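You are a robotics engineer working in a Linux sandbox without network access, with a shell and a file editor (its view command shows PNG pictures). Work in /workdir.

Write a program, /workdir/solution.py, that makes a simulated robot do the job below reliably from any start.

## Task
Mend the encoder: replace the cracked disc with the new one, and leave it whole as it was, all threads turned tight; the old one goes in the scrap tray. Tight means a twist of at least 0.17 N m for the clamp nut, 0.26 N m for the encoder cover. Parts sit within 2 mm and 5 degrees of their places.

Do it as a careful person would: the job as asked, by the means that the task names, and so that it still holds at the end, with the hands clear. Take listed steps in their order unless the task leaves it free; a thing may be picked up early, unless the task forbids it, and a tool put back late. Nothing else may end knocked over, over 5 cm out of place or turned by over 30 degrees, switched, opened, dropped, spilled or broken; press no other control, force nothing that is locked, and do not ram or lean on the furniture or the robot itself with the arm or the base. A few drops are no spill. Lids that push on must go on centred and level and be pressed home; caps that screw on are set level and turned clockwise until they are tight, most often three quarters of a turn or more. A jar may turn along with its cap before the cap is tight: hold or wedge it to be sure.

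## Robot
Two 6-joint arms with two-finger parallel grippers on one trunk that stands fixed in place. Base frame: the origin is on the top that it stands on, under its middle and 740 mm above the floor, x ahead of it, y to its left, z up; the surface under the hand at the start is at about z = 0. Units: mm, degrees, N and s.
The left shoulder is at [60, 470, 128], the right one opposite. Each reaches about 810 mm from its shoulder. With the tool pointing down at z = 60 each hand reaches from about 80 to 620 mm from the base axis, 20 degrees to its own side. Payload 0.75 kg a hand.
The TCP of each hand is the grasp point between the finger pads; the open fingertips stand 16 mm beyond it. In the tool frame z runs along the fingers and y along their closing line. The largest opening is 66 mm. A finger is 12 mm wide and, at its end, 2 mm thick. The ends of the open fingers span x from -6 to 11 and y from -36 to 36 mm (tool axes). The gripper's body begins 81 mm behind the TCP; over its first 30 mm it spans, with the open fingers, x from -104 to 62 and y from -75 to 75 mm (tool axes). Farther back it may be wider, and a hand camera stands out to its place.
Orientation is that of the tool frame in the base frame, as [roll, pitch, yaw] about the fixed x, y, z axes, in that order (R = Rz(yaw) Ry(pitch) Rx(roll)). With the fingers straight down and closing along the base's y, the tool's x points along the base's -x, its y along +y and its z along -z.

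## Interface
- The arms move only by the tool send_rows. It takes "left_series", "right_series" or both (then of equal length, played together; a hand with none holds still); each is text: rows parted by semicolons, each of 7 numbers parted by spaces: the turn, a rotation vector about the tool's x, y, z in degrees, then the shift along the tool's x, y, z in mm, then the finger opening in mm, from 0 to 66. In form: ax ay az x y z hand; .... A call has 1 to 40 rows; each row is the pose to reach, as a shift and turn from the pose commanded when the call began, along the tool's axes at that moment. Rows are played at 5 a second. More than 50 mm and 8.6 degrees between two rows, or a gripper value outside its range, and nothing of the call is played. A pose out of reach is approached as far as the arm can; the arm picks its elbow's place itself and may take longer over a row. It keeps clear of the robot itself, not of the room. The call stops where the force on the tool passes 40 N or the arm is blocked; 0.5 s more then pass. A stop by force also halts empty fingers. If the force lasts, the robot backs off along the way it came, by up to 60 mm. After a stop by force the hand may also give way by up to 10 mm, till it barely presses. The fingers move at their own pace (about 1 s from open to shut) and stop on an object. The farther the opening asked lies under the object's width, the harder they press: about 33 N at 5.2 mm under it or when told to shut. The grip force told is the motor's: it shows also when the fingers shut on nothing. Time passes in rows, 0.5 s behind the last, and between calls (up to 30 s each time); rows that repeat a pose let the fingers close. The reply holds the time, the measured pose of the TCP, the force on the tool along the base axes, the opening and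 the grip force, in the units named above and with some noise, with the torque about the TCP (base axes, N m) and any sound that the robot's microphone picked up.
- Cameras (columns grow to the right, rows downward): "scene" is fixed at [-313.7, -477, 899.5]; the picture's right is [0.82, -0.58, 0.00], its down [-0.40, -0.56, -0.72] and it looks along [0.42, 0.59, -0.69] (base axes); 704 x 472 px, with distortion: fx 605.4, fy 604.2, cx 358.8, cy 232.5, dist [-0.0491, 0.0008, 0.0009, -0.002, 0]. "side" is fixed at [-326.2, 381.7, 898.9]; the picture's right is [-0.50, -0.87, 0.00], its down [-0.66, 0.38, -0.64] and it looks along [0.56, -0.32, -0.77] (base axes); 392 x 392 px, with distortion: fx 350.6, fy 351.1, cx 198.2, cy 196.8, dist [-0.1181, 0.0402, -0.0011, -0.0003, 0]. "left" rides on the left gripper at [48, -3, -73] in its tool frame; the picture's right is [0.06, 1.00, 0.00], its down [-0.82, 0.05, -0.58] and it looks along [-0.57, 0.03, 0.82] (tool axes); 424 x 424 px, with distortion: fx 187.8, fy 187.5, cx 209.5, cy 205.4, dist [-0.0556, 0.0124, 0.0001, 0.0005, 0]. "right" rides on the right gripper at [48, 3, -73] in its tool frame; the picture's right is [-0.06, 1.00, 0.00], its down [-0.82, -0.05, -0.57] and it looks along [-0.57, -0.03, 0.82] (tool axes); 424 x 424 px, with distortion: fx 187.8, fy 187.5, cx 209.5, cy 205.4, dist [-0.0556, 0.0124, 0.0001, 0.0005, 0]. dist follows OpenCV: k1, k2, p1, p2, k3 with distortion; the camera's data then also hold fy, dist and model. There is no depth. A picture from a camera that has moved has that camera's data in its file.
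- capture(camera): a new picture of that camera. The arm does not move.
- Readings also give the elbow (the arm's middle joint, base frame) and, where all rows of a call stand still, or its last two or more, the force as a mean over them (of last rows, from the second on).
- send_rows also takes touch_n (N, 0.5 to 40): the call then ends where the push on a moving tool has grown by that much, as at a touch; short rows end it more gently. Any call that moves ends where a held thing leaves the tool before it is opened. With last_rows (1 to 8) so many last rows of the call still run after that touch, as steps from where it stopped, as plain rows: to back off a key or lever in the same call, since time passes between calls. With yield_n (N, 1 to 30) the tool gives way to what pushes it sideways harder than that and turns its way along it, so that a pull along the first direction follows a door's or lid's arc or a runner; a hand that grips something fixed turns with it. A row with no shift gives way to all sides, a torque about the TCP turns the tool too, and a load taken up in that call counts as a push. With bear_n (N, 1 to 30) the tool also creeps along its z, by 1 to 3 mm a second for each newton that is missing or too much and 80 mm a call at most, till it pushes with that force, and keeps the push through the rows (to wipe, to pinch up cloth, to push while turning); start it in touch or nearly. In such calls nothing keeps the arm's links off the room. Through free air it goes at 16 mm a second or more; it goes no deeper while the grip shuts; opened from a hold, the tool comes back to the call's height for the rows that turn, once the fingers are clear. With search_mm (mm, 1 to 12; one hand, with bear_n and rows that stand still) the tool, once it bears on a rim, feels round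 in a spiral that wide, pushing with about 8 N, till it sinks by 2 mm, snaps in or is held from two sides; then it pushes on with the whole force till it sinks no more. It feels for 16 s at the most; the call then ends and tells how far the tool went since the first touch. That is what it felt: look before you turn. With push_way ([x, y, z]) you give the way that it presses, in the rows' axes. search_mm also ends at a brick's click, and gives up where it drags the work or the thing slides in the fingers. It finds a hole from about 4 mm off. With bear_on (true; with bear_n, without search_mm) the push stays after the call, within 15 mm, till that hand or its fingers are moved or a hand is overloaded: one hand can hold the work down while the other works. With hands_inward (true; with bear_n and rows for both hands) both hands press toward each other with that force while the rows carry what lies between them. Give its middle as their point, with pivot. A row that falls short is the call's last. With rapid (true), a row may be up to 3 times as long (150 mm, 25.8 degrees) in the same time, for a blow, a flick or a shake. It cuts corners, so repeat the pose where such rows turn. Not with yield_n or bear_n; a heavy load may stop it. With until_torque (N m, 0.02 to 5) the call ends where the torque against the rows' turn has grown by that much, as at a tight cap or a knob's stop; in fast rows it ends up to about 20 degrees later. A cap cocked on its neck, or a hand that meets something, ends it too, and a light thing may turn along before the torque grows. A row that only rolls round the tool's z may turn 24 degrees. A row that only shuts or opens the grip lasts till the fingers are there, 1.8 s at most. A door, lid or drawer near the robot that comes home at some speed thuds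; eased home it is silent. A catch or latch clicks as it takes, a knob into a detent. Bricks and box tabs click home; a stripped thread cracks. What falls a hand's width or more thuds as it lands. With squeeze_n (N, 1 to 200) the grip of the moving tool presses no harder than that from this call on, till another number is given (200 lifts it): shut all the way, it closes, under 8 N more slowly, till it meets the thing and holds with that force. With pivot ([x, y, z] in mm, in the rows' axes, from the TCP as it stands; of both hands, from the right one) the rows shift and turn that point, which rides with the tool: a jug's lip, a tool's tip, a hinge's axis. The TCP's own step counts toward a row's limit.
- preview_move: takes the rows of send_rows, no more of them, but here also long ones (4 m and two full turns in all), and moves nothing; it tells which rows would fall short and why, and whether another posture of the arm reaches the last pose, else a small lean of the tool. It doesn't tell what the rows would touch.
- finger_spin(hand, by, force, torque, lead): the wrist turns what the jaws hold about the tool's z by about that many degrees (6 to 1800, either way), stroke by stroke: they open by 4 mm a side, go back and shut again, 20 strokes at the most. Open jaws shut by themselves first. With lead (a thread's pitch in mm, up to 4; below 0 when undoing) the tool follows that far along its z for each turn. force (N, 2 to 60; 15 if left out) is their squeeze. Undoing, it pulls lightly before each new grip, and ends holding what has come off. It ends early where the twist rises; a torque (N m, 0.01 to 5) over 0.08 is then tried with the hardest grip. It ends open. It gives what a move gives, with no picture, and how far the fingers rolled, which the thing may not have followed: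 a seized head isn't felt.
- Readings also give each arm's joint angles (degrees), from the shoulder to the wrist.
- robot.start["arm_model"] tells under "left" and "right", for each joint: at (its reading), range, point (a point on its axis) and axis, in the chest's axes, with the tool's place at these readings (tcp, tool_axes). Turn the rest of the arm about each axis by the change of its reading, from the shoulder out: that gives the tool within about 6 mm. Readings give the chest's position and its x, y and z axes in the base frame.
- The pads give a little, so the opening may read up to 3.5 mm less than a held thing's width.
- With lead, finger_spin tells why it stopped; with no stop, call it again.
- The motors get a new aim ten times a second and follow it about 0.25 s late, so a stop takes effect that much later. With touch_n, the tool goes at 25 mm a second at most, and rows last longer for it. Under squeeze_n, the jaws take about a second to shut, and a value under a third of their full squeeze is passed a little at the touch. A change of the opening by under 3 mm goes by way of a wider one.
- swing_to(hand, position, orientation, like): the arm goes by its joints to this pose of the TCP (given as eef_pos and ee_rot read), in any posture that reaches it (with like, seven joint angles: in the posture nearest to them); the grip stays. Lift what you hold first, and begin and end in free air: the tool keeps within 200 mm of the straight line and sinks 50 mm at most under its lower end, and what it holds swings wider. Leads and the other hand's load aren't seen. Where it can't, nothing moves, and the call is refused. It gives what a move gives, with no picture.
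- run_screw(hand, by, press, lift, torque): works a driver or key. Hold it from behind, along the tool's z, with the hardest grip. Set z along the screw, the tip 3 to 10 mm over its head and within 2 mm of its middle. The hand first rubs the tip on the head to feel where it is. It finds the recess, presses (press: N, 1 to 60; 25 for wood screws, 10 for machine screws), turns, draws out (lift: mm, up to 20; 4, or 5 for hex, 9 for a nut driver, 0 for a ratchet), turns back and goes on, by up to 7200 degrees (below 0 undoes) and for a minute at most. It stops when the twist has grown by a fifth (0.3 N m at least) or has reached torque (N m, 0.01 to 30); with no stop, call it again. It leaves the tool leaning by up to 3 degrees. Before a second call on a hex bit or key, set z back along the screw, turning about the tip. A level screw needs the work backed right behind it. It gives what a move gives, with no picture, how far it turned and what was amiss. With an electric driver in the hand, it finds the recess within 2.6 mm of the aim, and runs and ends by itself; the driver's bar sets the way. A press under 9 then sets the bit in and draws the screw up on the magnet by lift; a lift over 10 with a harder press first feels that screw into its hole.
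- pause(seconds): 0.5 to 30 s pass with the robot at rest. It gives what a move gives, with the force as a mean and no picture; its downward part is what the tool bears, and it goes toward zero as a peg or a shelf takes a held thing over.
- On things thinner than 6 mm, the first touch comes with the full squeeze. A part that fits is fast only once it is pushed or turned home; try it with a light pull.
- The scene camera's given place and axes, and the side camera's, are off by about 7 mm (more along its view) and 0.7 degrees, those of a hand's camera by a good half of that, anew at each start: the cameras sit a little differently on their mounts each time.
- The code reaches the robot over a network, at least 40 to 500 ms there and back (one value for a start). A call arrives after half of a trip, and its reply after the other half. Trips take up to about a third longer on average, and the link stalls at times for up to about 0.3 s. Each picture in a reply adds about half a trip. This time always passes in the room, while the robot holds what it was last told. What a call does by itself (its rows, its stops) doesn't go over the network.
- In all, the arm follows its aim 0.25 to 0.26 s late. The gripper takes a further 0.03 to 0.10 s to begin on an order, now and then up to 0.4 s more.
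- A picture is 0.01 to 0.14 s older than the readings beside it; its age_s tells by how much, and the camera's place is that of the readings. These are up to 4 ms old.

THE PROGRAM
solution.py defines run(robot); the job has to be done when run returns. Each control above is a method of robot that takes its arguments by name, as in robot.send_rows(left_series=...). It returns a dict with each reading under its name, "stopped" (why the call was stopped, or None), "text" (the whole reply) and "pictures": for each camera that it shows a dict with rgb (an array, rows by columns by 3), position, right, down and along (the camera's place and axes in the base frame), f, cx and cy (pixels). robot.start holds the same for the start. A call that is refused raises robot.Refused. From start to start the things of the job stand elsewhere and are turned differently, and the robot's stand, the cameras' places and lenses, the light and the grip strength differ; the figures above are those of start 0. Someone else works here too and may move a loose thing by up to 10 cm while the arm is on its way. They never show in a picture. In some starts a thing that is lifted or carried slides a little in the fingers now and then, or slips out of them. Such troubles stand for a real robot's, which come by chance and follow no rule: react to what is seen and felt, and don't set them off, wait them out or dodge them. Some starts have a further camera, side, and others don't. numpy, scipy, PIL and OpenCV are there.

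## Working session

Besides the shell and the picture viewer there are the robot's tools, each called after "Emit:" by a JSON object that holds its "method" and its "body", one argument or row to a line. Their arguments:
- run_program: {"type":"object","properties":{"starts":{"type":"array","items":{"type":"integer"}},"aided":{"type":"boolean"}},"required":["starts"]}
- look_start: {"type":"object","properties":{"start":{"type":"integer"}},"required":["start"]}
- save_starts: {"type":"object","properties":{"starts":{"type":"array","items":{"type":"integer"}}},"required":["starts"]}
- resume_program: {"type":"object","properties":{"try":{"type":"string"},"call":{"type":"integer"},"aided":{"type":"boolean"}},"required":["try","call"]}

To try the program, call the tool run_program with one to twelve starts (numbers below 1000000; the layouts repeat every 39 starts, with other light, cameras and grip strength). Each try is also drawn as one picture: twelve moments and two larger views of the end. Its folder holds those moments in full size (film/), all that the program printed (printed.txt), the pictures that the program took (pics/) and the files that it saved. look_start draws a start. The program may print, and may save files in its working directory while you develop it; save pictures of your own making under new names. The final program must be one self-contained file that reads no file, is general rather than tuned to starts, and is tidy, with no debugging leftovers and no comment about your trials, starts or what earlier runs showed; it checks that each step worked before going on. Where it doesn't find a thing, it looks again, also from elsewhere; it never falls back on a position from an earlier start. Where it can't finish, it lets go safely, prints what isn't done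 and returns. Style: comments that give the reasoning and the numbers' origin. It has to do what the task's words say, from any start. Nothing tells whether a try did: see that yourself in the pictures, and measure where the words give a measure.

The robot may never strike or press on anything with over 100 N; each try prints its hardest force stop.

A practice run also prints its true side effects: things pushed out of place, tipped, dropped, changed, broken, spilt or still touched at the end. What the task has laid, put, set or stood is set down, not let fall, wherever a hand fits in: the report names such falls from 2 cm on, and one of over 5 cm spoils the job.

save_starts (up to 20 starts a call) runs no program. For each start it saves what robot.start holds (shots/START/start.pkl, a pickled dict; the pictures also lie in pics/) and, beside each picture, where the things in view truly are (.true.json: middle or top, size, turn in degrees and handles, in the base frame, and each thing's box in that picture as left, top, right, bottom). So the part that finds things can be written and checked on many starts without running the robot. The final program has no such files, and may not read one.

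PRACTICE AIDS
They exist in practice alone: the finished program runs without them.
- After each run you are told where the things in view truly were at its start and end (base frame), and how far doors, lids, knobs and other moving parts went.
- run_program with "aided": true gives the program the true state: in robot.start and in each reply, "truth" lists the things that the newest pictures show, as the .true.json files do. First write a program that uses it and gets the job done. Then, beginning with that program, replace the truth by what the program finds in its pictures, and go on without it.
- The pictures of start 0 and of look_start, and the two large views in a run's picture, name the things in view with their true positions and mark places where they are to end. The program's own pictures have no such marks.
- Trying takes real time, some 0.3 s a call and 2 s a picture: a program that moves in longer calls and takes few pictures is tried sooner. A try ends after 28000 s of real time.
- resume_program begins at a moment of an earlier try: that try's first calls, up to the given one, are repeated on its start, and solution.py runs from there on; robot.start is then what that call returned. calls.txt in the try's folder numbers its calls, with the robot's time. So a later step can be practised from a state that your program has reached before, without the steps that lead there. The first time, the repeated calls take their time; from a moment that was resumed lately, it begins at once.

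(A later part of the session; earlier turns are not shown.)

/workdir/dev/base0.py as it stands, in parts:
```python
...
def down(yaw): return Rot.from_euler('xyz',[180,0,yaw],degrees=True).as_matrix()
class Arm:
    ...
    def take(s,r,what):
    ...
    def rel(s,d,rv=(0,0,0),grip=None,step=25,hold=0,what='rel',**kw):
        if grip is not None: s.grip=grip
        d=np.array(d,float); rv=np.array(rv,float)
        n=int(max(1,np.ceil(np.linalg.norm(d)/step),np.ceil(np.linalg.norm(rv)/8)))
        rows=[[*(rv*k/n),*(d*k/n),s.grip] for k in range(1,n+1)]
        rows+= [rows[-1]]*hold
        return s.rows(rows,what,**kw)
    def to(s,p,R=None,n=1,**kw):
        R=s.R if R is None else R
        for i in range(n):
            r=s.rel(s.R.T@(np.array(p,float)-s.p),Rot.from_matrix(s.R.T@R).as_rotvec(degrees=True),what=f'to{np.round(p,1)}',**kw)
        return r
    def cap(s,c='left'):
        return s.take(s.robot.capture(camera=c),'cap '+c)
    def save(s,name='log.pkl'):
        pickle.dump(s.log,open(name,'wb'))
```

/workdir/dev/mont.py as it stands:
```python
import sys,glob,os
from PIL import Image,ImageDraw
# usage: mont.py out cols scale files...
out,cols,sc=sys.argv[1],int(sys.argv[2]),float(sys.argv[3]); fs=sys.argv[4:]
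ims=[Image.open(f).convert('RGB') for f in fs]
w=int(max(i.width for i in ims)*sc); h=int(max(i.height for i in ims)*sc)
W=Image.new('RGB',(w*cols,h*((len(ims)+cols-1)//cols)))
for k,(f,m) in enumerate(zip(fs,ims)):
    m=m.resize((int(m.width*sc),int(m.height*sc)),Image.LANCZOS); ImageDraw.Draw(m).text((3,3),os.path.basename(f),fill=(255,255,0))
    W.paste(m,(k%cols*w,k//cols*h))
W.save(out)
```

View /tmp/a.png

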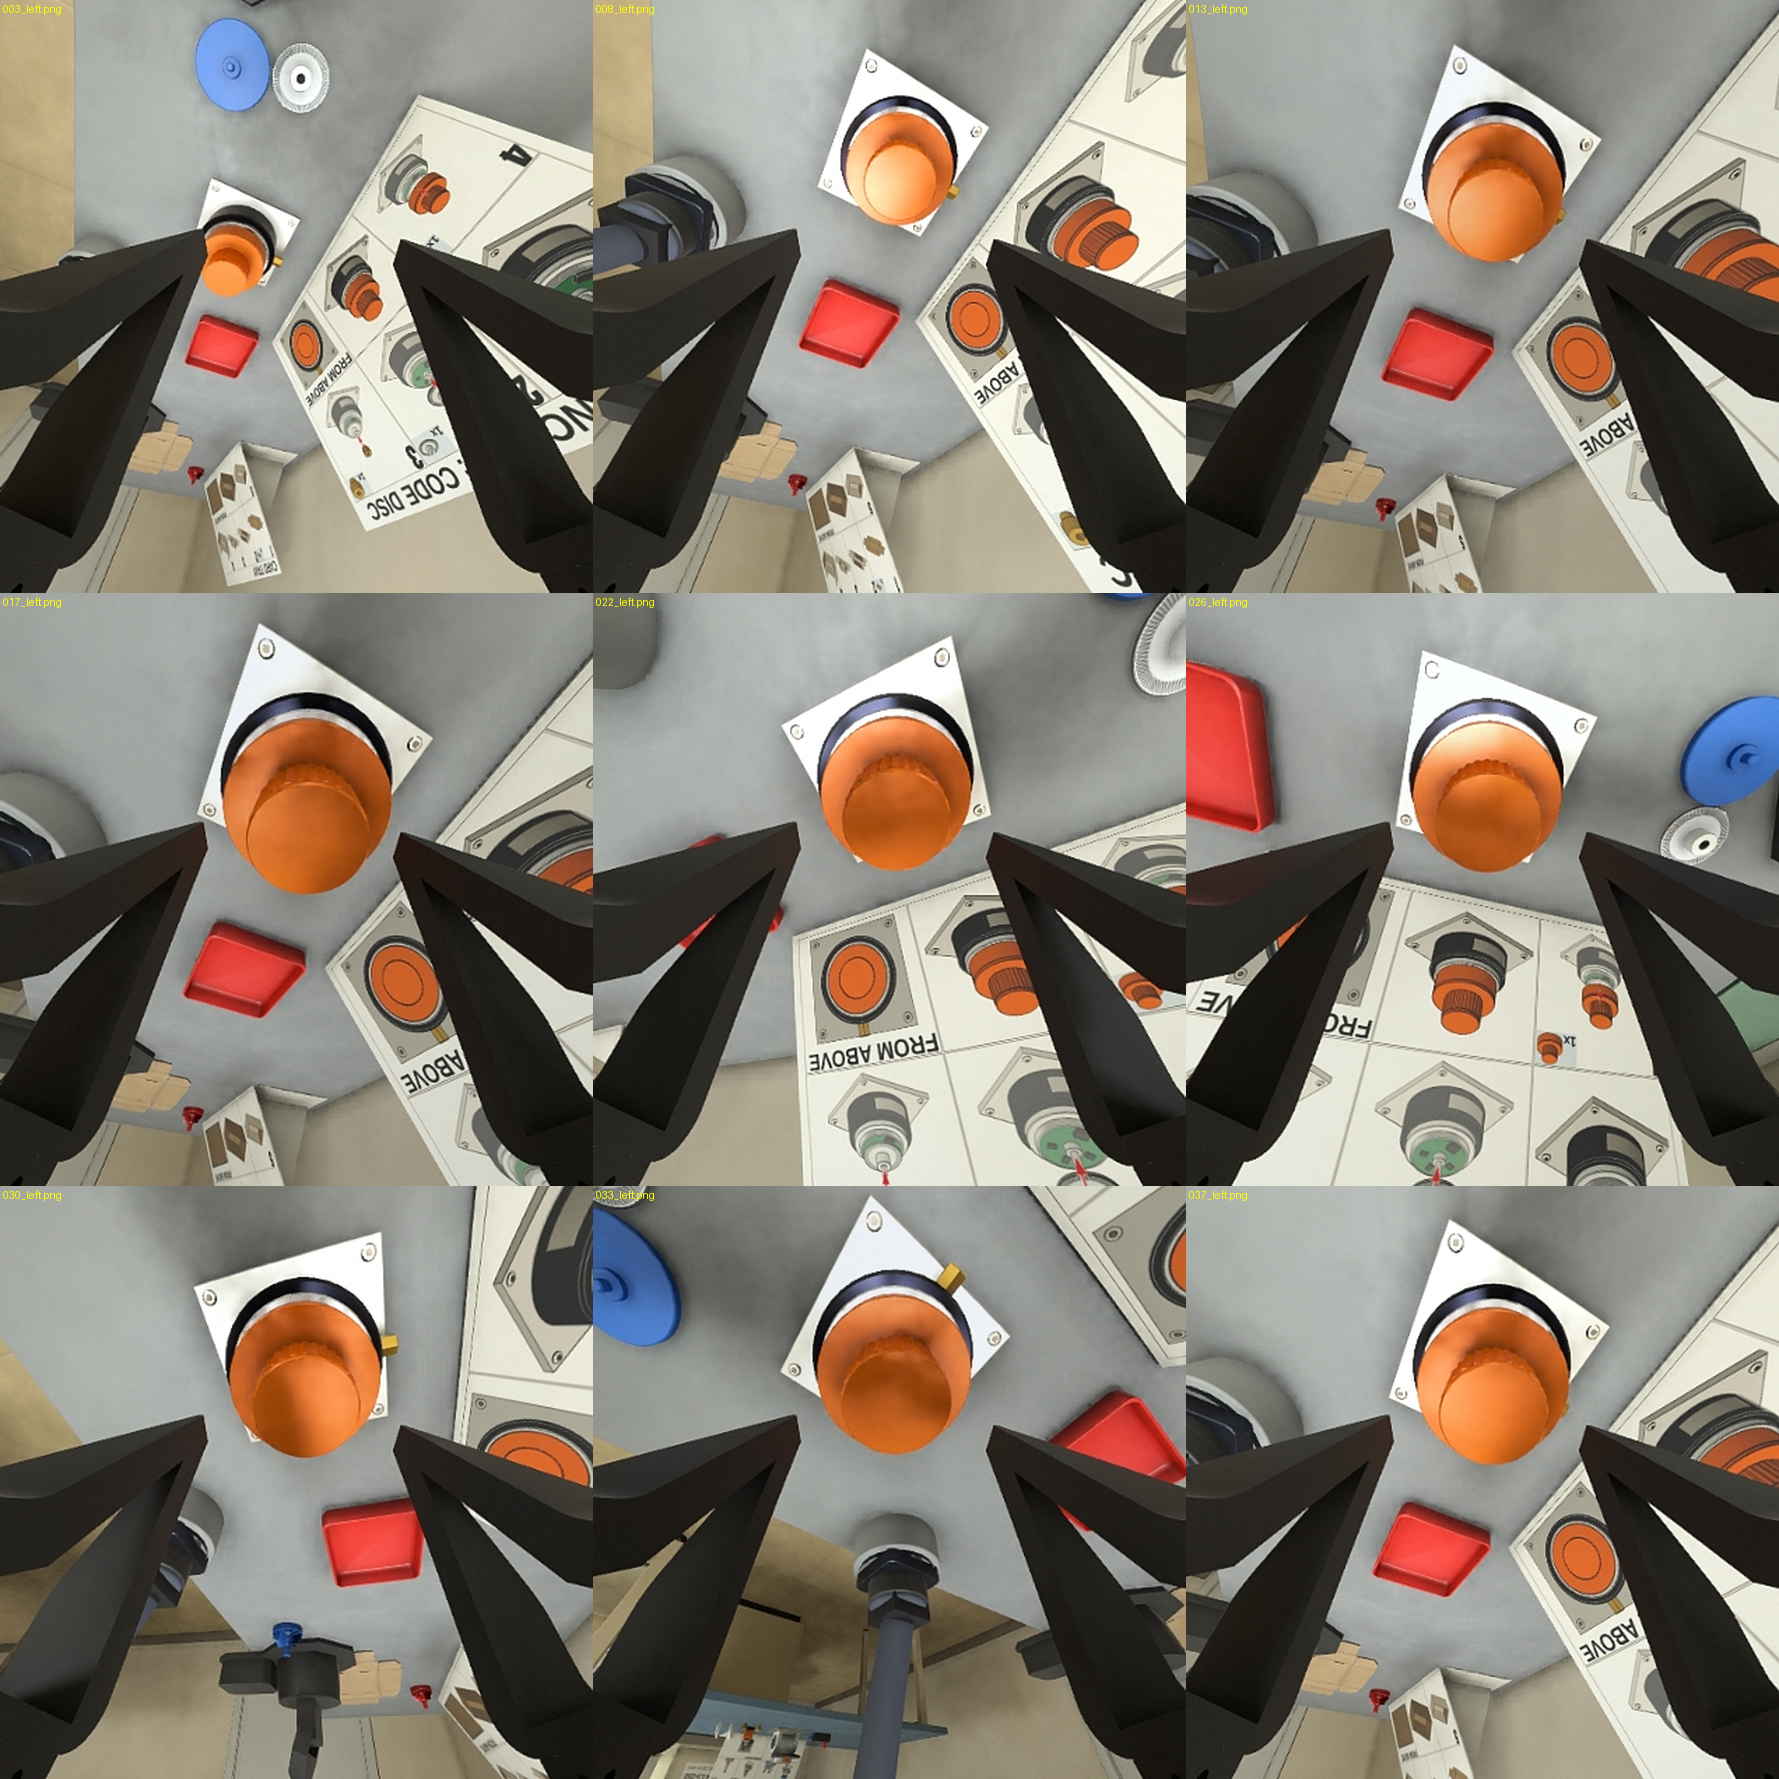

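```bash
cd /workdir; cat > dev/e2.py <<'E'
def run(robot):
    a=Arm(robot)
    try:
        c=np.array(a.truth['encoder cover']['centre'])
        R=down(110)
        a.to([200,280,280],R,n=1)
        a.to([c[0],c[1],170],R,n=2)
        a.to([c[0],c[1],130],R,n=2); a.cap()
        a.to([c[0],c[1],103],R,n=2); a.cap()
        a.rel([0,0,0],grip=0,hold=3,squeeze_n=20); a.cap()
        for k in range(3):
            r=a.take(robot.finger_spin(hand='left',by=-360,force=30,lead=-2),'spin'); a.cap()
            print(a.truth['encoder cover'])
            if a.r['left_gripper_force']>3: break
        a.rel([0,0,-40]); a.cap(); a.cap('scene')
        print(a.truth)
    finally:
        a.save()
E
cat dev/base0.py dev/e2.py > solution.py
```

```text
(no output)
```

Emit:
{"method": "run_program", "body": {
  "starts": [0],
  "aided": true
}}

```text
start 0: the program ran to its end; ended at 199 s after 20 calls; force stops 0; side effects: none; picture: runs/005_start0/film.png
truly, at the start (base frame, mm): new disc middle [169.0, 338.0, 8.0], turned -102.0 degrees; encoder cover middle [175.0, 140.0, 82.0], turned -90.0 degrees; encoder scrap top [215.0, -90.0, 4.0], turned -90.0 degrees; leaflet middle [388.0, 174.0, 133.0], turned -88.0 degrees; disc carrier middle [102.0, 316.0, 11.0], turned -82.0 degrees; card tray left back ear middle [234.0, -558.0, 2.0], turned to 0.0 degrees (shut 90.0, open 0.0); card tray left inner wall middle [145.0, -488.0, 2.0], turned to 0.0 degrees (shut 90.0, open 0.0); card tray left wall top middle [145.0, -520.0, 2.0], turned to 0.0 degrees (shut 90.0, open 0.0); leaflet middle [474.0, -680.0, 133.0], turned -90.0 degrees; card tray left outer wall middle [145.0, -552.0, 2.0], turned to 0.0 degrees (shut 90.0, open 0.0); card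 tray back wall middle [236.0, -680.0, 2.0], turned to 0.0 degrees (shut 90.0, open 0.0); card tray middle [145.0, -680.0, 2.0], turned -90.0 degrees; blue impeller middle [50.0, -320.0, 23.0], turned -79.0 degrees; red impeller middle [320.0, -770.0, 23.0], turned -90.0 degrees
truly, at the end (base frame, mm): new disc middle [169.0, 338.0, 8.0], turned -102.0 degrees; encoder cover middle [175.0, 140.0, 86.0], turned 152.0 degrees; encoder scrap top [215.0, -90.0, 4.0], turned -90.0 degrees; leaflet middle [388.0, 174.0, 133.0], turned -88.0 degrees; disc carrier middle [102.0, 316.0, 11.0], turned -82.0 degrees; scrap tray middle [215.0, -90.0, 12.0], turned -90.0 degrees; card tray left back ear middle [234.0, -558.0, 2.0], turned to 0.0 degrees (shut 90.0, open 0.0); card tray left inner wall middle [145.0, -488.0, 2.0], turned to 0.0 degrees (shut 90.0, open 0.0); card tray left wall top middle [145.0, -520.0, 2.0], turned to 0.0 degrees (shut 90.0, open 0.0); leaflet middle [474.0, -680.0, 133.0], turned -90.0 degrees; card tray left outer wall middle [145.0, -552.0, 2.0], turned to 0.0 degrees (shut 90.0, open 0.0); card tray back wall middle [236.0, -680.0, 2.0], turned to 0.0 degrees (shut 90.0, open 0.0); card tray middle [145.0, -680.0, 2.0], turned -90.0 degrees; blue impeller middle [50.0, -320.0, 23.0], turned -79.0 degrees; red impeller middle [320.0, -770.0, 23.0], turned -90.0 degrees
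truly, parts that move: card tray left back ear turns from 90 (shut) to 0 (open) degrees: 0 at the start, 0 to 0 on the way, 0 at the end; card tray left inner wall turns from 90 (shut) to 0 (open) degrees: 0 at the start, 0 to 0 on the way, 0 at the end; card tray left wall top turns from 90 (shut) to 0 (open) degrees: 0 at the start, 0 to 0 on the way, 0 at the end; card tray left outer wall turns from 90 (shut) to 0 (open) degrees: 0 at the start, 0 to 0 on the way, 0 at the end; card tray back wall turns from 90 (shut) to 0 (open) degrees: 0 at the start, 0 to 0 on the way, 0 at the end
 F None M None w None None q None None ['taken'] ['scene']
{'new disc': {'name': 'new disc', 'centre': [169.0, 338.0, 8.0], 'size': [60.0, 60.0, 16.0], 'yaw': -102.0, 'tilt': 0, 'foot_top_z': [0.0, 16.0]}, 'encoder cover': {'name': 'encoder cover', 'centre': [175.0, 140.0, 86.0], 'size': [79.0, 79.0, 56.0], 'yaw': 152.0, 'tilt': 0, 'foot_top_z': [58.0, 114.0]}, 'encoder scrap': {'name': 'encoder scrap', 'top': [215.0, -90.0, 4.0], 'size': [124.0, 104.0], 'yaw': -90.0}, 'leaflet': {'name': 'leaflet', 'centre': [474.0, -680.0, 133.0], 'size': [420.0, 193.0, 265.0], 'yaw': -90.0, 'tilt': 0, 'foot_top_z': [0.0, 265.0]}, 'disc carrier': {'name': 'disc carrier', 'centre': [102.0, 316.0, 11.0], 'size': [76.0, 76.0, 22.0], 'yaw': -82.0, 'tilt': 0, 'foot_top_z': [0.0, 22.0]}, 'card tray left back ear': {'name': 'card tray left back ear', 'centre': [234.0, -558.0, 2.0], 'handles': [[230.0, -536.0, 2.0]], 'moves': 'turns', 'axis': [1.0, 0.0, 0.0], 'pivot': [236.0, -585.0, 2.0], 'now': 0.0, 'shut_open': [90.0, 0.0]}, 'card tray left inner wall': {'name': 'card tray left inner wall', 'centre': [145.0, -488.0, 2.0], 'handles': [[145.0, -468.0, 2.0]], 'moves': 'turns', 'axis': [1.0, 0.0, 0.0], 'pivot':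 [145.0, -517.0, 2.0], 'now': 0.0, 'shut_open': [90.0, 0.0]}, 'card tray left wall top': {'name': 'card tray left wall top', 'centre': [145.0, -520.0, 2.0], 'moves': 'turns', 'axis': [1.0, 0.0, 0.0], 'pivot': [145.0, -524.0, 2.0], 'now': 0.0, 'shut_open': [90.0, 0.0]}, 'card tray left outer wall': {'name': 'card tray left outer wall', 'centre': [145.0, -552.0, 2.0], 'moves': 'turns', 'axis': [1.0, 0.0, 0.0], 'pivot': [145.0, -582.0, 2.0], 'now': 0.0, 'shut_open': [90.0, 0.0]}, 'card tray back wall': {'name': 'card tray back wall', 'centre': [236.0, -680.0, 2.0], 'moves': 'turns', 'axis': [0.0, -1.0, 0.0], 'pivot': [206.0, -680.0, 2.0], 'now': 0.0, 'shut_open': [90.0, 0.0]}, 'card tray': {'name': 'card tray', 'centre': [145.0, -680.0, 2.0], 'size': [196.0, 123.0, 3.0], 'yaw': -90.0, 'tilt': 0, 'foot_top_z': [0.0, 3.0]}, 'blue impeller': {'name': 'blue impeller', 'centre': [50.0, -320.0, 23.0], 'size': [56.0, 56.0, 47.0], 'yaw': -79.0, 'tilt': 0, 'foot_top_z': [0.0, 47.0]}, 'red impeller': {'name': 'red impeller', 'centre': [320.0, -770.0, 23.0], 'size': [56.0, 56.0, 47.0], 'yaw': -90.0, 'tilt': 0, 'foot_top_z': [0.0, 47.0]}, 'scrap tray': {'name': 'scrap tray', 'centre': [215.0, -90.0, 12.0], 'size': [130.0, 110.0, 24.0], 'yaw': -90.0, 'tilt': 0, 'foot_top_z': [0.0, 24.0]}}
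```

```bash
cd /workdir; cut -c1-530 runs/005_start0/printed.txt | grep -v '^cap' | head -30; python3 dev/mont.py /tmp/a.png 4 1 $(ls runs/005_start0/pics/*_left.png | tail -7)
```

```text
start t 0.0 [289.4, 386.3, 280.7] [179.7, -0.9, 180.0] F [1.3, 1.0, 0.5] M [0.02, 0.01, 0.0] w 66.0 0.0 q [20.0, -20.3, 0.0, 100.6, 0.0, 100.6, 19.9] None [] ['scene', 'right', 'left', 'side']
to[200 280 280] t 2.5 [201.1, 282.1, 279.1] [179.8, -0.2, 110.6] F [-1.8, 1.8, -2.1] M [0.05, 0.08, 0.05] w 66.0 0.0 q [53.3, -22.6, 0.0, 102.8, -0.3, 100.0, -16.2] None ["left joints allow a turn about the tool's z of: [150.0, -190.0]"] []
to[175. 140. 170.] t 4.9 [173.7, 140.4, 169.1] [179.4, -0.6, 109.4] F [-1.7, 3.7, -1.2] M [0.05, -0.04, -0.11] w 66.0 0.0 q [71.3, -0.6, 0.0, 102.0, -0.6, 79.1, 0.8] None ["left joints allow a turn about the tool's z of: [170.0, -170.0]"] []
to[175. 140. 170.] t 5.9 [172.5, 138.2, 169.4] [-180.0, -0.2, 109.6] F [-1.1, 0.9, -0.6] M [0.03, 0.0, -0.03] w 66.0 0.1 q [71.3, -0.5, 0.0, 101.9, 0.0, 78.8, 0.8] None ["left joints allow a turn about the tool's z of: [170.0, -170.0]"] []
to[175. 140. 130.] t 7.1 [178.1, 138.6, 136.7] [-179.9, 0.9, 110.2] F [-0.6, 0.3, 2.4] M [0.02, 0.02, 0.03] w 66.0 0.1 q [70.4, 0.7, 0.0, 107.0, 0.1, 71.5, 0.5] None ["left joints allow a turn about the tool's z of: [170.0, -170.0]"] []
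to[175. 140. 130.] t 8.1 [177.4, 140.3, 129.6] [-179.9, 0.4, 110.2] F [-0.1, 0.0, 2.8] M [0.07, 0.08, -0.03] w 66.0 0.1 q [70.4, 1.0, 0.0, 108.0, 0.1, 70.6, 0.5] None ["left joints allow a turn about the tool's z of: [170.0, -170.0]"] []
to[175. 140. 103.] t 9.8 [174.4, 140.6, 102.4] [-179.9, -0.3, 110.2] F [0.5, -1.1, 2.3] M [0.04, 0.01, 0.0] w 66.0 0.0 q [70.8, 3.1, 0.0, 110.9, 0.1, 66.3, 1.0] None ["left joints allow a turn about the tool's z of: [170.0, -170.0]"] []
to[175. 140. 103.] t 10.8 [174.6, 139.3, 101.4] [-180.0, 0.1, 110.1] F [1.4, -1.6, 1.6] M [0.05, 0.02, 0.02] w 66.0 0.1 q [70.9, 3.2, 0.0, 111.0, 0.0, 65.7, 1.0] None ["left joints allow a turn about the tool's z of: [170.0, -170.0]"] []
rel t 13.7 [176.7, 140.6, 100.9] [179.4, -0.1, 109.9] F [2.7, -0.8, 4.6] M [0.26, -0.14, -0.05] w 47.1 19.1 q [70.8, 3.2, 0.0, 111.1, -0.7, 65.8, 1.0] None ["left joints allow a turn about the tool's z of: [170.0, -170.0]"] []
spin t 84.1 [178.1, 140.3, 103.6] [179.4, 0.3, -102.9] F [0.3, 0.8, 0.1] M [0.02, 0.01, -0.01] w 65.4 0.2 q [70.1, 3.4, 0.0, 110.3, 0.4, 66.8, 146.9] None ['fingers rolled: -254.0', 'strokes: 5'] []
{'name': 'encoder cover', 'centre': [175.0, 140.0, 83.0], 'size': [79.0, 79.0, 56.0], 'yaw': 158.0, 'tilt': 0, 'foot_top_z': [55.0, 111.0]}
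spin t 154.3 [177.8, 139.8, 100.6] [179.6, 0.4, -97.9] F [0.9, -2.7, 1.1] M [0.01, 0.04, -0.01] w 66.0 0.0 q [70.3, 3.7, 0.0, 110.5, 0.2, 66.3, 152.2] None ['fingers rolled: -360.0', 'strokes: 4'] []
{'name': 'encoder cover', 'centre': [175.0, 140.0, 85.0], 'size': [79.0, 79.0, 56.0], 'yaw': 154.0, 'tilt': 0, 'foot_top_z': [57.0, 113.0]}
spin t 196.7 [177.8, 139.4, 105.5] [-180.0, 0.3, -99.9] F [0.3, 0.2, -0.3] M [0.02, 0.04, -0.04] w 66.0 0.1 q [70.5, 3.2, 0.0, 110.1, -0.2, 66.9, 150.6] None ['fingers rolled: -360.0', 'strokes: 3'] []
{'name': 'encoder cover', 'centre': [175.0, 140.0, 86.0], 'size': [79.0, 79.0, 56.0], 'yaw': 152.0, 'tilt': 0, 'foot_top_z': [58.0, 114.0]}
rel t 198.3 [176.5, 141.6, 139.3] [179.4, 1.1, -99.9] F [-0.2, 0.5, -2.2] M [-0.03, -0.03, 0.05] w 43.5 0.1 q [70.5, 1.3, 0.0, 105.7, 0.0, 74.3, 150.6] None ["left joints allow a turn about the tool's z of: [320.0, -20.0]"] []
{'new disc': {'name': 'new disc', 'centre': [169.0, 338.0, 8.0], 'size': [60.0, 60.0, 16.0], 'yaw': -102.0, 'tilt': 0, 'foot_top_z': [0.0, 16.0]}, 'encoder cover': {'name': 'encoder cover', 'centre': [175.0, 140.0, 86.0], 'size': [79.0, 79.0, 56.0], 'yaw': 152.0, 'tilt': 0, 'foot_top_z': [58.0, 114.0]}, 'encoder scrap': {'name': 'encoder scrap', 'top': [215.0, -90.0, 4.0], 'size': [124.0, 104.0], 'yaw': -90.0}, 'leaflet': {'name': 'leaflet', 'centre': [474.0, -680.0, 133.0], 'size': [420.0, 193.0, 265.0], 'yaw': -90.0, 'tilt
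```

View /tmp/a.png

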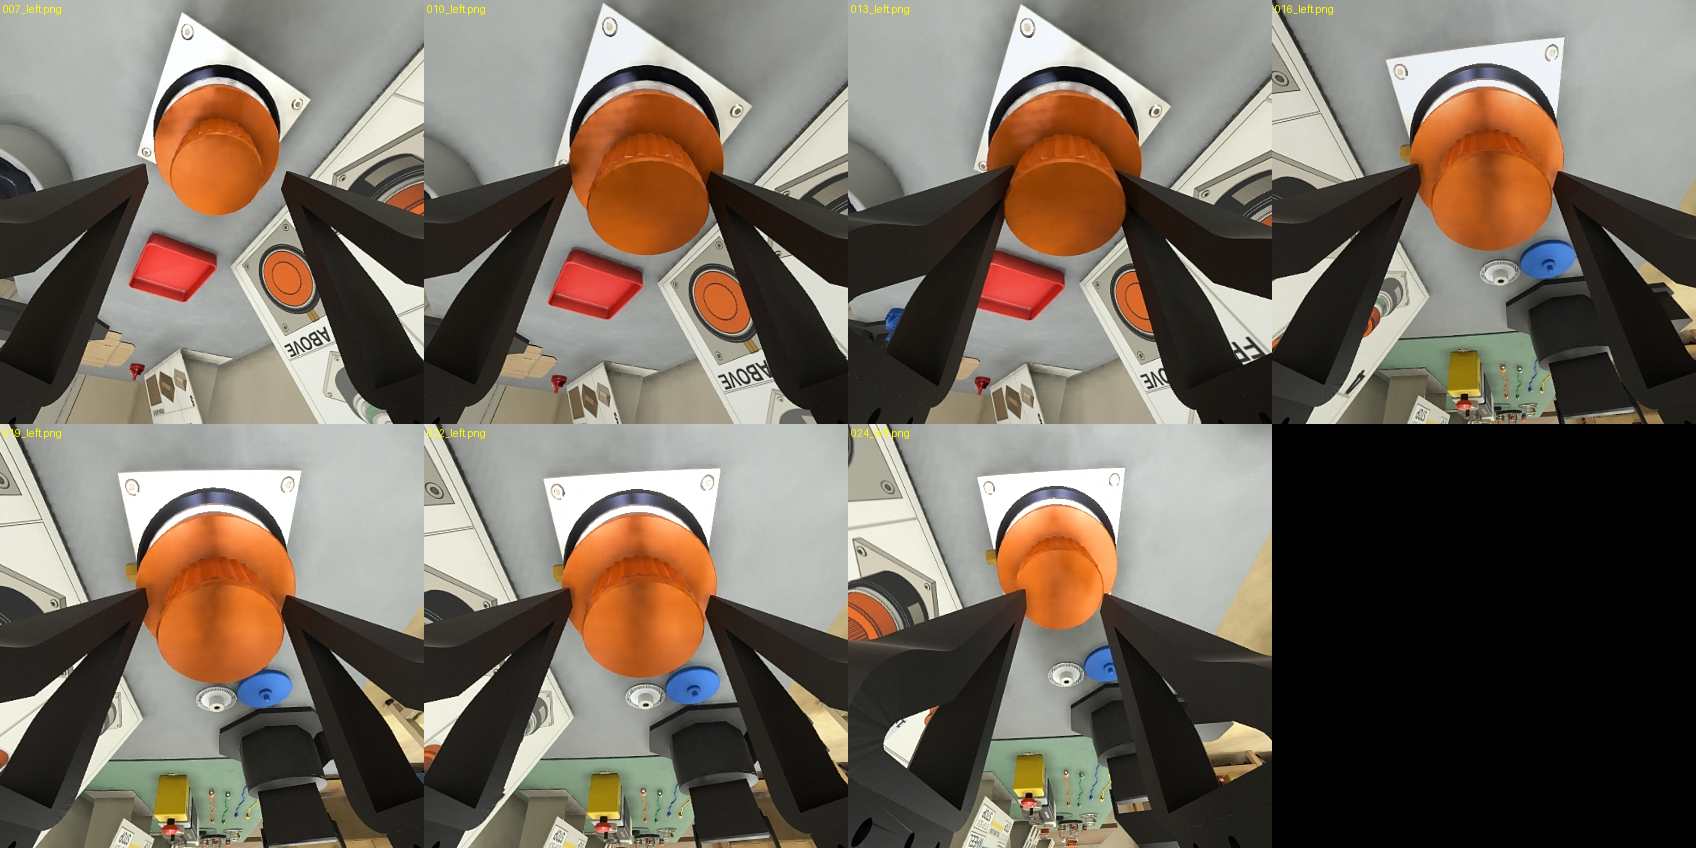

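```bash
cd /workdir; cat runs/005_start0/calls.txt; cat > dev/e3.py <<'E'
def run(robot):
    a=Arm(robot)
    def tr():
        for k in a.truth:
            if k in('encoder cover','clamp nut','cracked disc'): print('   ',a.truth[k])
    try:
        for k in range(4):
            a.rel([0,0,0],grip=0,hold=3,squeeze_n=30)
            z0=a.p[2]
            a.rel([0,0,-8],hold=2); a.cap(); tr()
            if a.p[2]-z0>4.5: break
            a.rel([0,0,7],hold=1)
            rows=[[0,0,-20*i,0,0,-i*20/360*1.5,0] for i in range(1,13)]
            a.rows(rows,'turn'); a.cap(); tr()
            a.rel([0,0,0],grip=60,hold=2)
            rows=[[0,0,20*i,0,0,0,60] for i in range(1,13)]
            a.rows(rows,'back')
        a.rel([0,0,-60]); a.cap(); a.cap('scene'); tr()
    finally:
        a.save()
E
cat dev/base0.py dev/e3.py > solution.py
```

```text
1 2.5 s send_rows
2 4.9 s send_rows
3 5.9 s send_rows
4 7.1 s send_rows
5 8.1 s send_rows
6 8.4 s capture
7 9.8 s send_rows
8 10.8 s send_rows
9 11.1 s capture
10 13.7 s send_rows
11 13.9 s capture
12 84.1 s finger_spin
13 84.4 s capture
14 154.3 s finger_spin
15 154.6 s capture
16 196.7 s finger_spin
17 197.0 s capture
18 198.3 s send_rows
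19 198.6 s capture
20 199.1 s capture
```

Emit:
{"method": "resume_program", "body": {
  "try": "runs/005_start0",
  "call": 17,
  "aided": true
}}

```text
start 0: the program ran to its end; ended at 252 s after 35 calls; force stops 0; side effects: none; picture: runs/006_start0/film.png
truly, at the start (base frame, mm): new disc middle [169.0, 338.0, 8.0], turned -102.0 degrees; encoder cover middle [175.0, 140.0, 82.0], turned -90.0 degrees; encoder scrap top [215.0, -90.0, 4.0], turned -90.0 degrees; leaflet middle [388.0, 174.0, 133.0], turned -88.0 degrees; disc carrier middle [102.0, 316.0, 11.0], turned -82.0 degrees; card tray left back ear middle [234.0, -558.0, 2.0], turned to 0.0 degrees (shut 90.0, open 0.0); card tray left inner wall middle [145.0, -488.0, 2.0], turned to 0.0 degrees (shut 90.0, open 0.0); card tray left wall top middle [145.0, -520.0, 2.0], turned to 0.0 degrees (shut 90.0, open 0.0); leaflet middle [474.0, -680.0, 133.0], turned -90.0 degrees; card tray left outer wall middle [145.0, -552.0, 2.0], turned to 0.0 degrees (shut 90.0, open 0.0); card tray back wall middle [236.0, -680.0, 2.0], turned to 0.0 degrees (shut 90.0, open 0.0); card tray middle [145.0, -680.0, 2.0], turned -90.0 degrees; blue impeller middle [50.0, -320.0, 23.0], turned -79.0 degrees; red impeller middle [320.0, -770.0, 23.0], turned -90.0 degrees
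truly, at the end (base frame, mm): new disc middle [169.0, 338.0, 8.0], turned -102.0 degrees; encoder cover middle [175.0, 140.0, 87.0], turned 175.0 degrees; encoder scrap top [215.0, -90.0, 4.0], turned -90.0 degrees; leaflet middle [388.0, 174.0, 133.0], turned -88.0 degrees; disc carrier middle [102.0, 316.0, 11.0], turned -82.0 degrees; scrap tray middle [215.0, -90.0, 12.0], turned -90.0 degrees; card tray left back ear middle [234.0, -558.0, 2.0], turned to 0.0 degrees (shut 90.0, open 0.0); card tray left inner wall middle [145.0, -488.0, 2.0], turned to 0.0 degrees (shut 90.0, open 0.0); card tray left wall top middle [145.0, -520.0, 2.0], turned to 0.0 degrees (shut 90.0, open 0.0); leaflet middle [474.0, -680.0, 133.0], turned -90.0 degrees; card tray left outer wall middle [145.0, -552.0, 2.0], turned to 0.0 degrees (shut 90.0, open 0.0); card tray back wall middle [236.0, -680.0, 2.0], turned to 0.0 degrees (shut 90.0, open 0.0); card tray middle [145.0, -680.0, 2.0], turned -90.0 degrees; blue impeller middle [50.0, -320.0, 23.0], turned -79.0 degrees; red impeller middle [320.0, -770.0, 23.0], turned -90.0 degrees
truly, parts that move: card tray left back ear turns from 90 (shut) to 0 (open) degrees: 0 at the start, 0 to 0 on the way, 0 at the end; card tray left inner wall turns from 90 (shut) to 0 (open) degrees: 0 at the start, 0 to 0 on the way, 0 at the end; card tray left wall top turns from 90 (shut) to 0 (open) degrees: 0 at the start, 0 to 0 on the way, 0 at the end; card tray left outer wall turns from 90 (shut) to 0 (open) degrees: 0 at the start, 0 to 0 on the way, 0 at the end; card tray back wall turns from 90 (shut) to 0 (open) degrees: 0 at the start, 0 to 0 on the way, 0 at the end
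-0.01, 0.05] w 60.0 0.0 q [70.1, 3.0, 0.0, 109.6, 0.3, 68.1, -64.1] None ["left joints allow a turn about the tool's z of: [110.0, -240.0]"] []
rel t 237.3 [178.2, 140.2, 109.2] [-179.4, 0.1, 45.5] F [0.3, -1.4, 0.6] M [-0.11, -0.01, -0.03] w 47.1 32.9 q [70.1, 3.0, 0.0, 109.6, 0.3, 67.9, -64.5] None ["left joints allow a turn about the tool's z of: [110.0, -240.0]"] []
rel t 238.7 [177.6, 142.0, 112.5] [-178.9, -0.3, 45.5] F [0.2, -2.5, -3.9] M [-0.06, 0.03, -0.04] w 47.1 33.0 q [70.2, 2.9, 0.0, 109.2, 0.2, 69.2, -64.5] None ["left joints allow a turn about the tool's z of: [110.0, -240.0]"] []
cap left t None None None F None M None w None None q None None ['taken'] ['left']
    {'name': 'encoder cover', 'centre': [175.0, 142.0, 90.0], 'size': [79.0, 79.0, 56.0], 'yaw': -65.0, 'tilt': 1, 'foot_top_z': [62.0, 118.0]}
rel t 240.3 [178.1, 140.4, 110.7] [-179.5, 0.0, 45.5] F [1.5, -2.7, -0.9] M [0.05, 0.01, -0.01] w 47.1 33.1 q [70.2, 2.8, 0.0, 109.6, 0.2, 68.0, -64.5] None ["left joints allow a turn about the tool's z of: [110.0, -240.0]"] []
turn t 243.6 [179.0, 139.7, 111.3] [179.7, 0.3, -75.2] F [0.5, -1.1, -1.1] M [0.01, 0.01, -0.17] w 47.1 33.0 q [70.0, 2.8, 0.0, 109.5, 0.3, 68.0, 174.7] None ["left joints allow a turn about the tool's z of: [350.0, 0.0]"] []
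cap left t None None None F None M None w None None q None None ['taken'] ['left']
    {'name': 'encoder cover', 'centre': [176.0, 141.0, 89.0], 'size': [79.0, 79.0, 56.0], 'yaw': 175.0, 'tilt': 3, 'foot_top_z': [58.0, 119.0]}
rel t 245.6 [178.8, 139.8, 111.2] [179.7, 0.3, -75.2] F [0.5, -2.0, 0.2] M [0.05, 0.02, -0.07] w 60.0 0.0 q [70.0, 2.8, 0.0, 109.5, 0.3, 68.0, 174.7] None ["left joints allow a turn about the tool's z of: [350.0, 0.0]"] []
back t 249.0 [178.6, 140.8, 111.5] [-179.4, 0.0, 45.9] F [0.0, 0.5, -0.7] M [-0.05, 0.01, 0.06] w 60.0 0.0 q [70.0, 2.8, 0.0, 109.5, 0.2, 68.3, -64.2] None ["left joints allow a turn about the tool's z of: [110.0, -240.0]"] []
rel t 250.4 [178.2, 142.0, 165.9] [-178.5, -0.5, 45.7] F [0.9, 0.0, -2.0] M [-0.03, 0.03, 0.02] w 60.0 0.1 q [70.1, 0.2, 0.0, 101.8, 0.1, 79.6, -64.2] None ["left joints allow a turn about the tool's z of: [110.0, -240.0]"] []
cap left t None None None F None M None w None None q None None ['taken'] ['left']
cap scene t None None None F None M None w None None q None None ['taken'] ['scene']
    {'name': 'encoder cover', 'centre': [175.0, 140.0, 87.0], 'size': [79.0, 79.0, 56.0], 'yaw': 175.0, 'tilt': 0, 'foot_top_z': [59.0, 115.0]}
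```

```bash
cd /workdir; cut -c1-230 runs/006_start0/printed.txt | grep -v '^cap' | head -40
```

```text
start t 197.0 [177.6, 139.5, 105.4] [180.0, 0.3, -99.9] F [0.4, -0.5, 0.2] M [0.04, 0.04, -0.04] w 66.0 0.0 q [70.5, 3.2, 0.0, 110.1, -0.2, 66.9, 150.6] None ['taken'] ['left']
rel t 199.1 [177.4, 139.6, 105.3] [180.0, 0.3, -99.9] F [0.1, -1.9, 3.7] M [0.18, 0.01, 0.03] w 47.1 33.4 q [70.5, 3.2, 0.0, 110.2, -0.1, 66.9, 150.6] None ["left joints allow a turn about the tool's z of: [320.0, -20.0]"] []
rel t 200.6 [177.4, 139.6, 105.4] [180.0, 0.3, -99.9] F [0.9, -4.4, -15.7] M [-0.25, -0.37, -0.04] w 47.1 32.7 q [70.5, 3.2, 0.0, 110.2, -0.1, 66.9, 150.6] None ["left joints allow a turn about the tool's z of: [320.0, -20.0]"] []
    {'name': 'encoder cover', 'centre': [175.0, 140.0, 86.0], 'size': [79.0, 79.0, 56.0], 'yaw': 152.0, 'tilt': 0, 'foot_top_z': [58.0, 114.0]}
rel t 202.2 [177.4, 139.6, 105.3] [180.0, 0.3, -99.9] F [1.1, -4.7, 0.4] M [0.14, -0.02, 0.03] w 47.1 32.7 q [70.5, 3.2, 0.0, 110.2, -0.1, 66.9, 150.6] None ["left joints allow a turn about the tool's z of: [320.0, -20.0]"] []
turn t 203.4 [177.5, 139.6, 105.4] [-179.9, 0.3, -75.9] F [0.0, -2.2, -2.5] M [0.07, -0.63, -0.19] w 47.1 32.9 q [70.5, 3.2, 0.0, 110.2, -0.2, 66.9, 174.7] None ['left hand out of reach, approached as far as the arm can: row 2 (ro
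    {'name': 'encoder cover', 'centre': [175.0, 140.0, 86.0], 'size': [79.0, 79.0, 56.0], 'yaw': 176.0, 'tilt': 0, 'foot_top_z': [58.0, 114.0]}
rel t 205.5 [176.4, 139.8, 105.6] [179.7, 0.4, -75.6] F [-0.6, -0.6, -0.7] M [-0.02, -0.05, -0.12] w 60.0 0.0 q [70.4, 3.2, 0.0, 110.2, 0.3, 67.0, 174.7] None ["left joints allow a turn about the tool's z of: [350.0, 0.0]"] []
back t 208.7 [177.4, 140.9, 105.8] [-179.4, 0.0, 45.9] F [-0.3, 0.7, -1.4] M [0.07, -0.04, 0.05] w 60.0 0.1 q [70.2, 3.2, 0.0, 110.1, 0.2, 67.3, -64.0] None ["left joints allow a turn about the tool's z of: [110.0, -240.0]"] []
rel t 210.7 [177.6, 140.0, 105.8] [-179.5, 0.1, 45.5] F [0.1, 1.2, -0.9] M [-0.12, 0.02, 0.0] w 47.1 32.6 q [70.2, 3.2, 0.0, 110.1, 0.3, 67.1, -64.4] None ["left joints allow a turn about the tool's z of: [110.0, -240.0]"] []
rel t 212.1 [177.7, 140.0, 106.0] [-179.2, -0.1, 45.5] F [0.3, -1.7, -15.2] M [-0.39, -0.19, 0.0] w 47.1 33.3 q [70.2, 3.4, 0.0, 109.8, 0.2, 67.6, -64.4] None ["left joints allow a turn about the tool's z of: [110.0, -240.0]"] []
    {'name': 'encoder cover', 'centre': [175.0, 140.0, 86.0], 'size': [79.0, 79.0, 56.0], 'yaw': 176.0, 'tilt': 0, 'foot_top_z': [58.0, 114.0]}
rel t 213.7 [177.7, 140.0, 106.0] [-179.2, -0.1, 45.5] F [0.7, -4.0, 0.4] M [0.12, 0.13, 0.0] w 47.1 33.0 q [70.2, 3.4, 0.0, 109.8, 0.2, 67.6, -64.4] None ["left joints allow a turn about the tool's z of: [110.0, -240.0]"] []
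turn t 216.9 [178.8, 139.4, 107.3] [179.8, 0.4, -75.3] F [3.0, -3.8, -0.4] M [0.03, -0.02, -0.05] w 47.1 32.8 q [70.1, 3.2, 0.0, 109.8, 0.1, 67.4, 174.7] None ["left joints allow a turn about the tool's z of: [350.0, 0.0]"] []
    {'name': 'encoder cover', 'centre': [176.0, 140.0, 88.0], 'size': [79.0, 79.0, 56.0], 'yaw': 55.0, 'tilt': 3, 'foot_top_z': [57.0, 118.0]}
rel t 218.9 [178.4, 139.4, 107.3] [179.7, 0.4, -75.3] F [2.1, -3.5, -0.5] M [0.04, -0.02, -0.08] w 60.0 0.0 q [70.1, 3.2, 0.0, 109.8, 0.3, 67.3, 174.7] None ["left joints allow a turn about the tool's z of: [350.0, 0.0]"] []
back t 222.2 [178.3, 140.1, 107.6] [-179.4, 0.0, 46.0] F [0.3, -1.3, -1.4] M [0.08, 0.02, 0.06] w 60.0 0.1 q [70.1, 3.2, 0.0, 109.8, 0.3, 67.6, -64.0] None ["left joints allow a turn about the tool's z of: [110.0, -240.0]"] []
rel t 223.9 [178.1, 140.5, 107.7] [-179.2, 0.0, 45.2] F [-0.5, -1.1, 0.2] M [-0.08, 0.02, 0.05] w 47.1 32.6 q [70.1, 3.2, 0.0, 109.8, 0.3, 67.7, -64.9] None ["left joints allow a turn about the tool's z of: [110.0, -240.0]"] []
rel t 225.3 [177.8, 141.4, 110.7] [-178.7, -0.3, 45.1] F [-0.2, -0.7, -4.0] M [-0.15, -0.03, -0.02] w 47.1 32.9 q [70.1, 3.2, 0.0, 109.1, 0.2, 69.0, -64.9] None ["left joints allow a turn about the tool's z of: [110.0, -240.0]"] [
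    {'name': 'encoder cover', 'centre': [175.0, 142.0, 90.0], 'size': [79.0, 79.0, 56.0], 'yaw': 55.0, 'tilt': 1, 'foot_top_z': [61.0, 119.0]}
rel t 227.0 [178.6, 139.9, 109.6] [-179.3, -0.1, 45.1] F [0.2, -2.1, -0.9] M [0.03, -0.01, 0.05] w 47.1 32.8 q [70.1, 3.2, 0.0, 109.4, 0.2, 68.1, -64.9] None ["left joints allow a turn about the tool's z of: [110.0, -240.0]"] []
turn t 230.2 [178.8, 139.7, 109.0] [179.8, 0.5, -75.3] F [1.3, -3.3, -2.7] M [-0.01, -0.04, -0.02] w 47.1 33.0 q [70.1, 3.1, 0.0, 109.6, 0.2, 67.7, 174.7] None ["left joints allow a turn about the tool's z of: [350.0, 0.0]"] []
    {'name': 'encoder cover', 'centre': [176.0, 141.0, 88.0], 'size': [79.0, 79.0, 56.0], 'yaw': -65.0, 'tilt': 2, 'foot_top_z': [58.0, 118.0]}
rel t 232.3 [178.3, 139.9, 109.2] [179.7, 0.5, -75.3] F [0.1, -2.2, -1.7] M [-0.02, -0.02, -0.07] w 60.0 0.1 q [70.1, 3.1, 0.0, 109.6, 0.3, 67.8, 174.7] None ["left joints allow a turn about the tool's z of: [350.0, 0.0]"] []
back t 235.5 [177.9, 140.8, 109.4] [-179.2, 0.0, 46.0] F [-0.5, -0.7, -0.6] M [-0.05, -0.01, 0.05] w 60.0 0.0 q [70.1, 3.0, 0.0, 109.6, 0.3, 68.1, -64.1] None ["left joints allow a turn about the tool's z of: [110.0, -240.0]"] []
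rel t 237.3 [178.2, 140.2, 109.2] [-179.4, 0.1, 45.5] F [0.3, -1.4, 0.6] M [-0.11, -0.01, -0.03] w 47.1 32.9 q [70.1, 3.0, 0.0, 109.6, 0.3, 67.9, -64.5] None ["left joints allow a turn about the tool's z of: [110.0, -240.0]"] []
rel t 238.7 [177.6, 142.0, 112.5] [-178.9, -0.3, 45.5] F [0.2, -2.5, -3.9] M [-0.06, 0.03, -0.04] w 47.1 33.0 q [70.2, 2.9, 0.0, 109.2, 0.2, 69.2, -64.5] None ["left joints allow a turn about the tool's z of: [110.0, -240.0]"] []
    {'name': 'encoder cover', 'centre': [175.0, 142.0, 90.0], 'size': [79.0, 79.0, 56.0], 'yaw': -65.0, 'tilt': 1, 'foot_top_z': [62.0, 118.0]}
rel t 240.3 [178.1, 140.4, 110.7] [-179.5, 0.0, 45.5] F [1.5, -2.7, -0.9] M [0.05, 0.01, -0.01] w 47.1 33.1 q [70.2, 2.8, 0.0, 109.6, 0.2, 68.0, -64.5] None ["left joints allow a turn about the tool's z of: [110.0, -240.0]"] []
turn t 243.6 [179.0, 139.7, 111.3] [179.7, 0.3, -75.2] F [0.5, -1.1, -1.1] M [0.01, 0.01, -0.17] w 47.1 33.0 q [70.0, 2.8, 0.0, 109.5, 0.3, 68.0, 174.7] None ["left joints allow a turn about the tool's z of: [350.0, 0.0]"] []
    {'name': 'encoder cover', 'centre': [176.0, 141.0, 89.0], 'size': [79.0, 79.0, 56.0], 'yaw': 175.0, 'tilt': 3, 'foot_top_z': [58.0, 119.0]}
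rel t 245.6 [178.8, 139.8, 111.2] [179.7, 0.3, -75.2] F [0.5, -2.0, 0.2] M [0.05, 0.02, -0.07] w 60.0 0.0 q [70.0, 2.8, 0.0, 109.5, 0.3, 68.0, 174.7] None ["left joints allow a turn about the tool's z of: [350.0, 0.0]"] []
back t 249.0 [178.6, 140.8, 111.5] [-179.4, 0.0, 45.9] F [0.0, 0.5, -0.7] M [-0.05, 0.01, 0.06] w 60.0 0.0 q [70.0, 2.8, 0.0, 109.5, 0.2, 68.3, -64.2] None ["left joints allow a turn about the tool's z of: [110.0, -240.0]"] []
rel t 250.4 [178.2, 142.0, 165.9] [-178.5, -0.5, 45.7] F [0.9, 0.0, -2.0] M [-0.03, 0.03, 0.02] w 60.0 0.1 q [70.1, 0.2, 0.0, 101.8, 0.1, 79.6, -64.2] None ["left joints allow a turn about the tool's z of: [110.0, -240.0]"] []
    {'name': 'encoder cover', 'centre': [175.0, 140.0, 87.0], 'size': [79.0, 79.0, 56.0], 'yaw': 175.0, 'tilt': 0, 'foot_top_z': [59.0, 115.0]}
```

```bash
cd /workdir; tail -6 runs/006_start0/calls.txt; sed -i "s/extra=\[l for l in r\['text'\].split('\\\\n') if not l.startswith(('left_','right_','chest','time'))\]/extra=[l for l in r['text'].split('\\\\n') if not l.startswith(('left_','right_','chest','time','left joints allow'))]/" dev/base0.py; grep extra= dev/base0.py; cat > dev/e4.py <<'E'
def run(robot):
    a=Arm(robot)
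    def tr():
        for k in a.truth:
            if k in('encoder cover','clamp nut','cracked disc'): print('   ',a.truth[k])
    try:
        a.grip=60
        R=down(110)
        a.to([177.5,140,106],R,n=2)
        a.rel([0,0,0],grip=0,hold=3,squeeze_n=200)
        a.rel([0,0,-12],hold=1); a.cap()
        a.rel([0,0,-20],hold=1); a.cap()
        a.to([177.5,140,180],R); a.cap(); tr()
        a.to([225,255,180],R)
        a.to([225,255,70],R); a.cap()
        a.rel([0,0,30],step=3,touch_n=8); a.cap(); tr()
        a.rel([0,0,0],grip=66,hold=2)
        a.to([225,255,170],R); a.cap()
        c=[177,140]
        for z in (170,130,112):
            a.to([c[0],c[1],z],R,n=2); a.cap()
        tr()
        a.cap('scene');a.cap('side')
        for yaw in (180,250,30):
            a.to([c[0],c[1],115],down(yaw) if yaw!=30 else R,n=2); a.cap()
        print([k for k in a.truth])
    finally:
        a.save()
E
cat dev/base0.py dev/e4.py > solution.py
```

```text
47 243.9 s capture
48 245.6 s send_rows
49 249.0 s send_rows
50 250.4 s send_rows
51 250.8 s capture
52 251.2 s capture
        extra=[l for l in r['text'].split('\n') if not l.startswith(('left_','right_','chest','time','left joints allow'))]
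```

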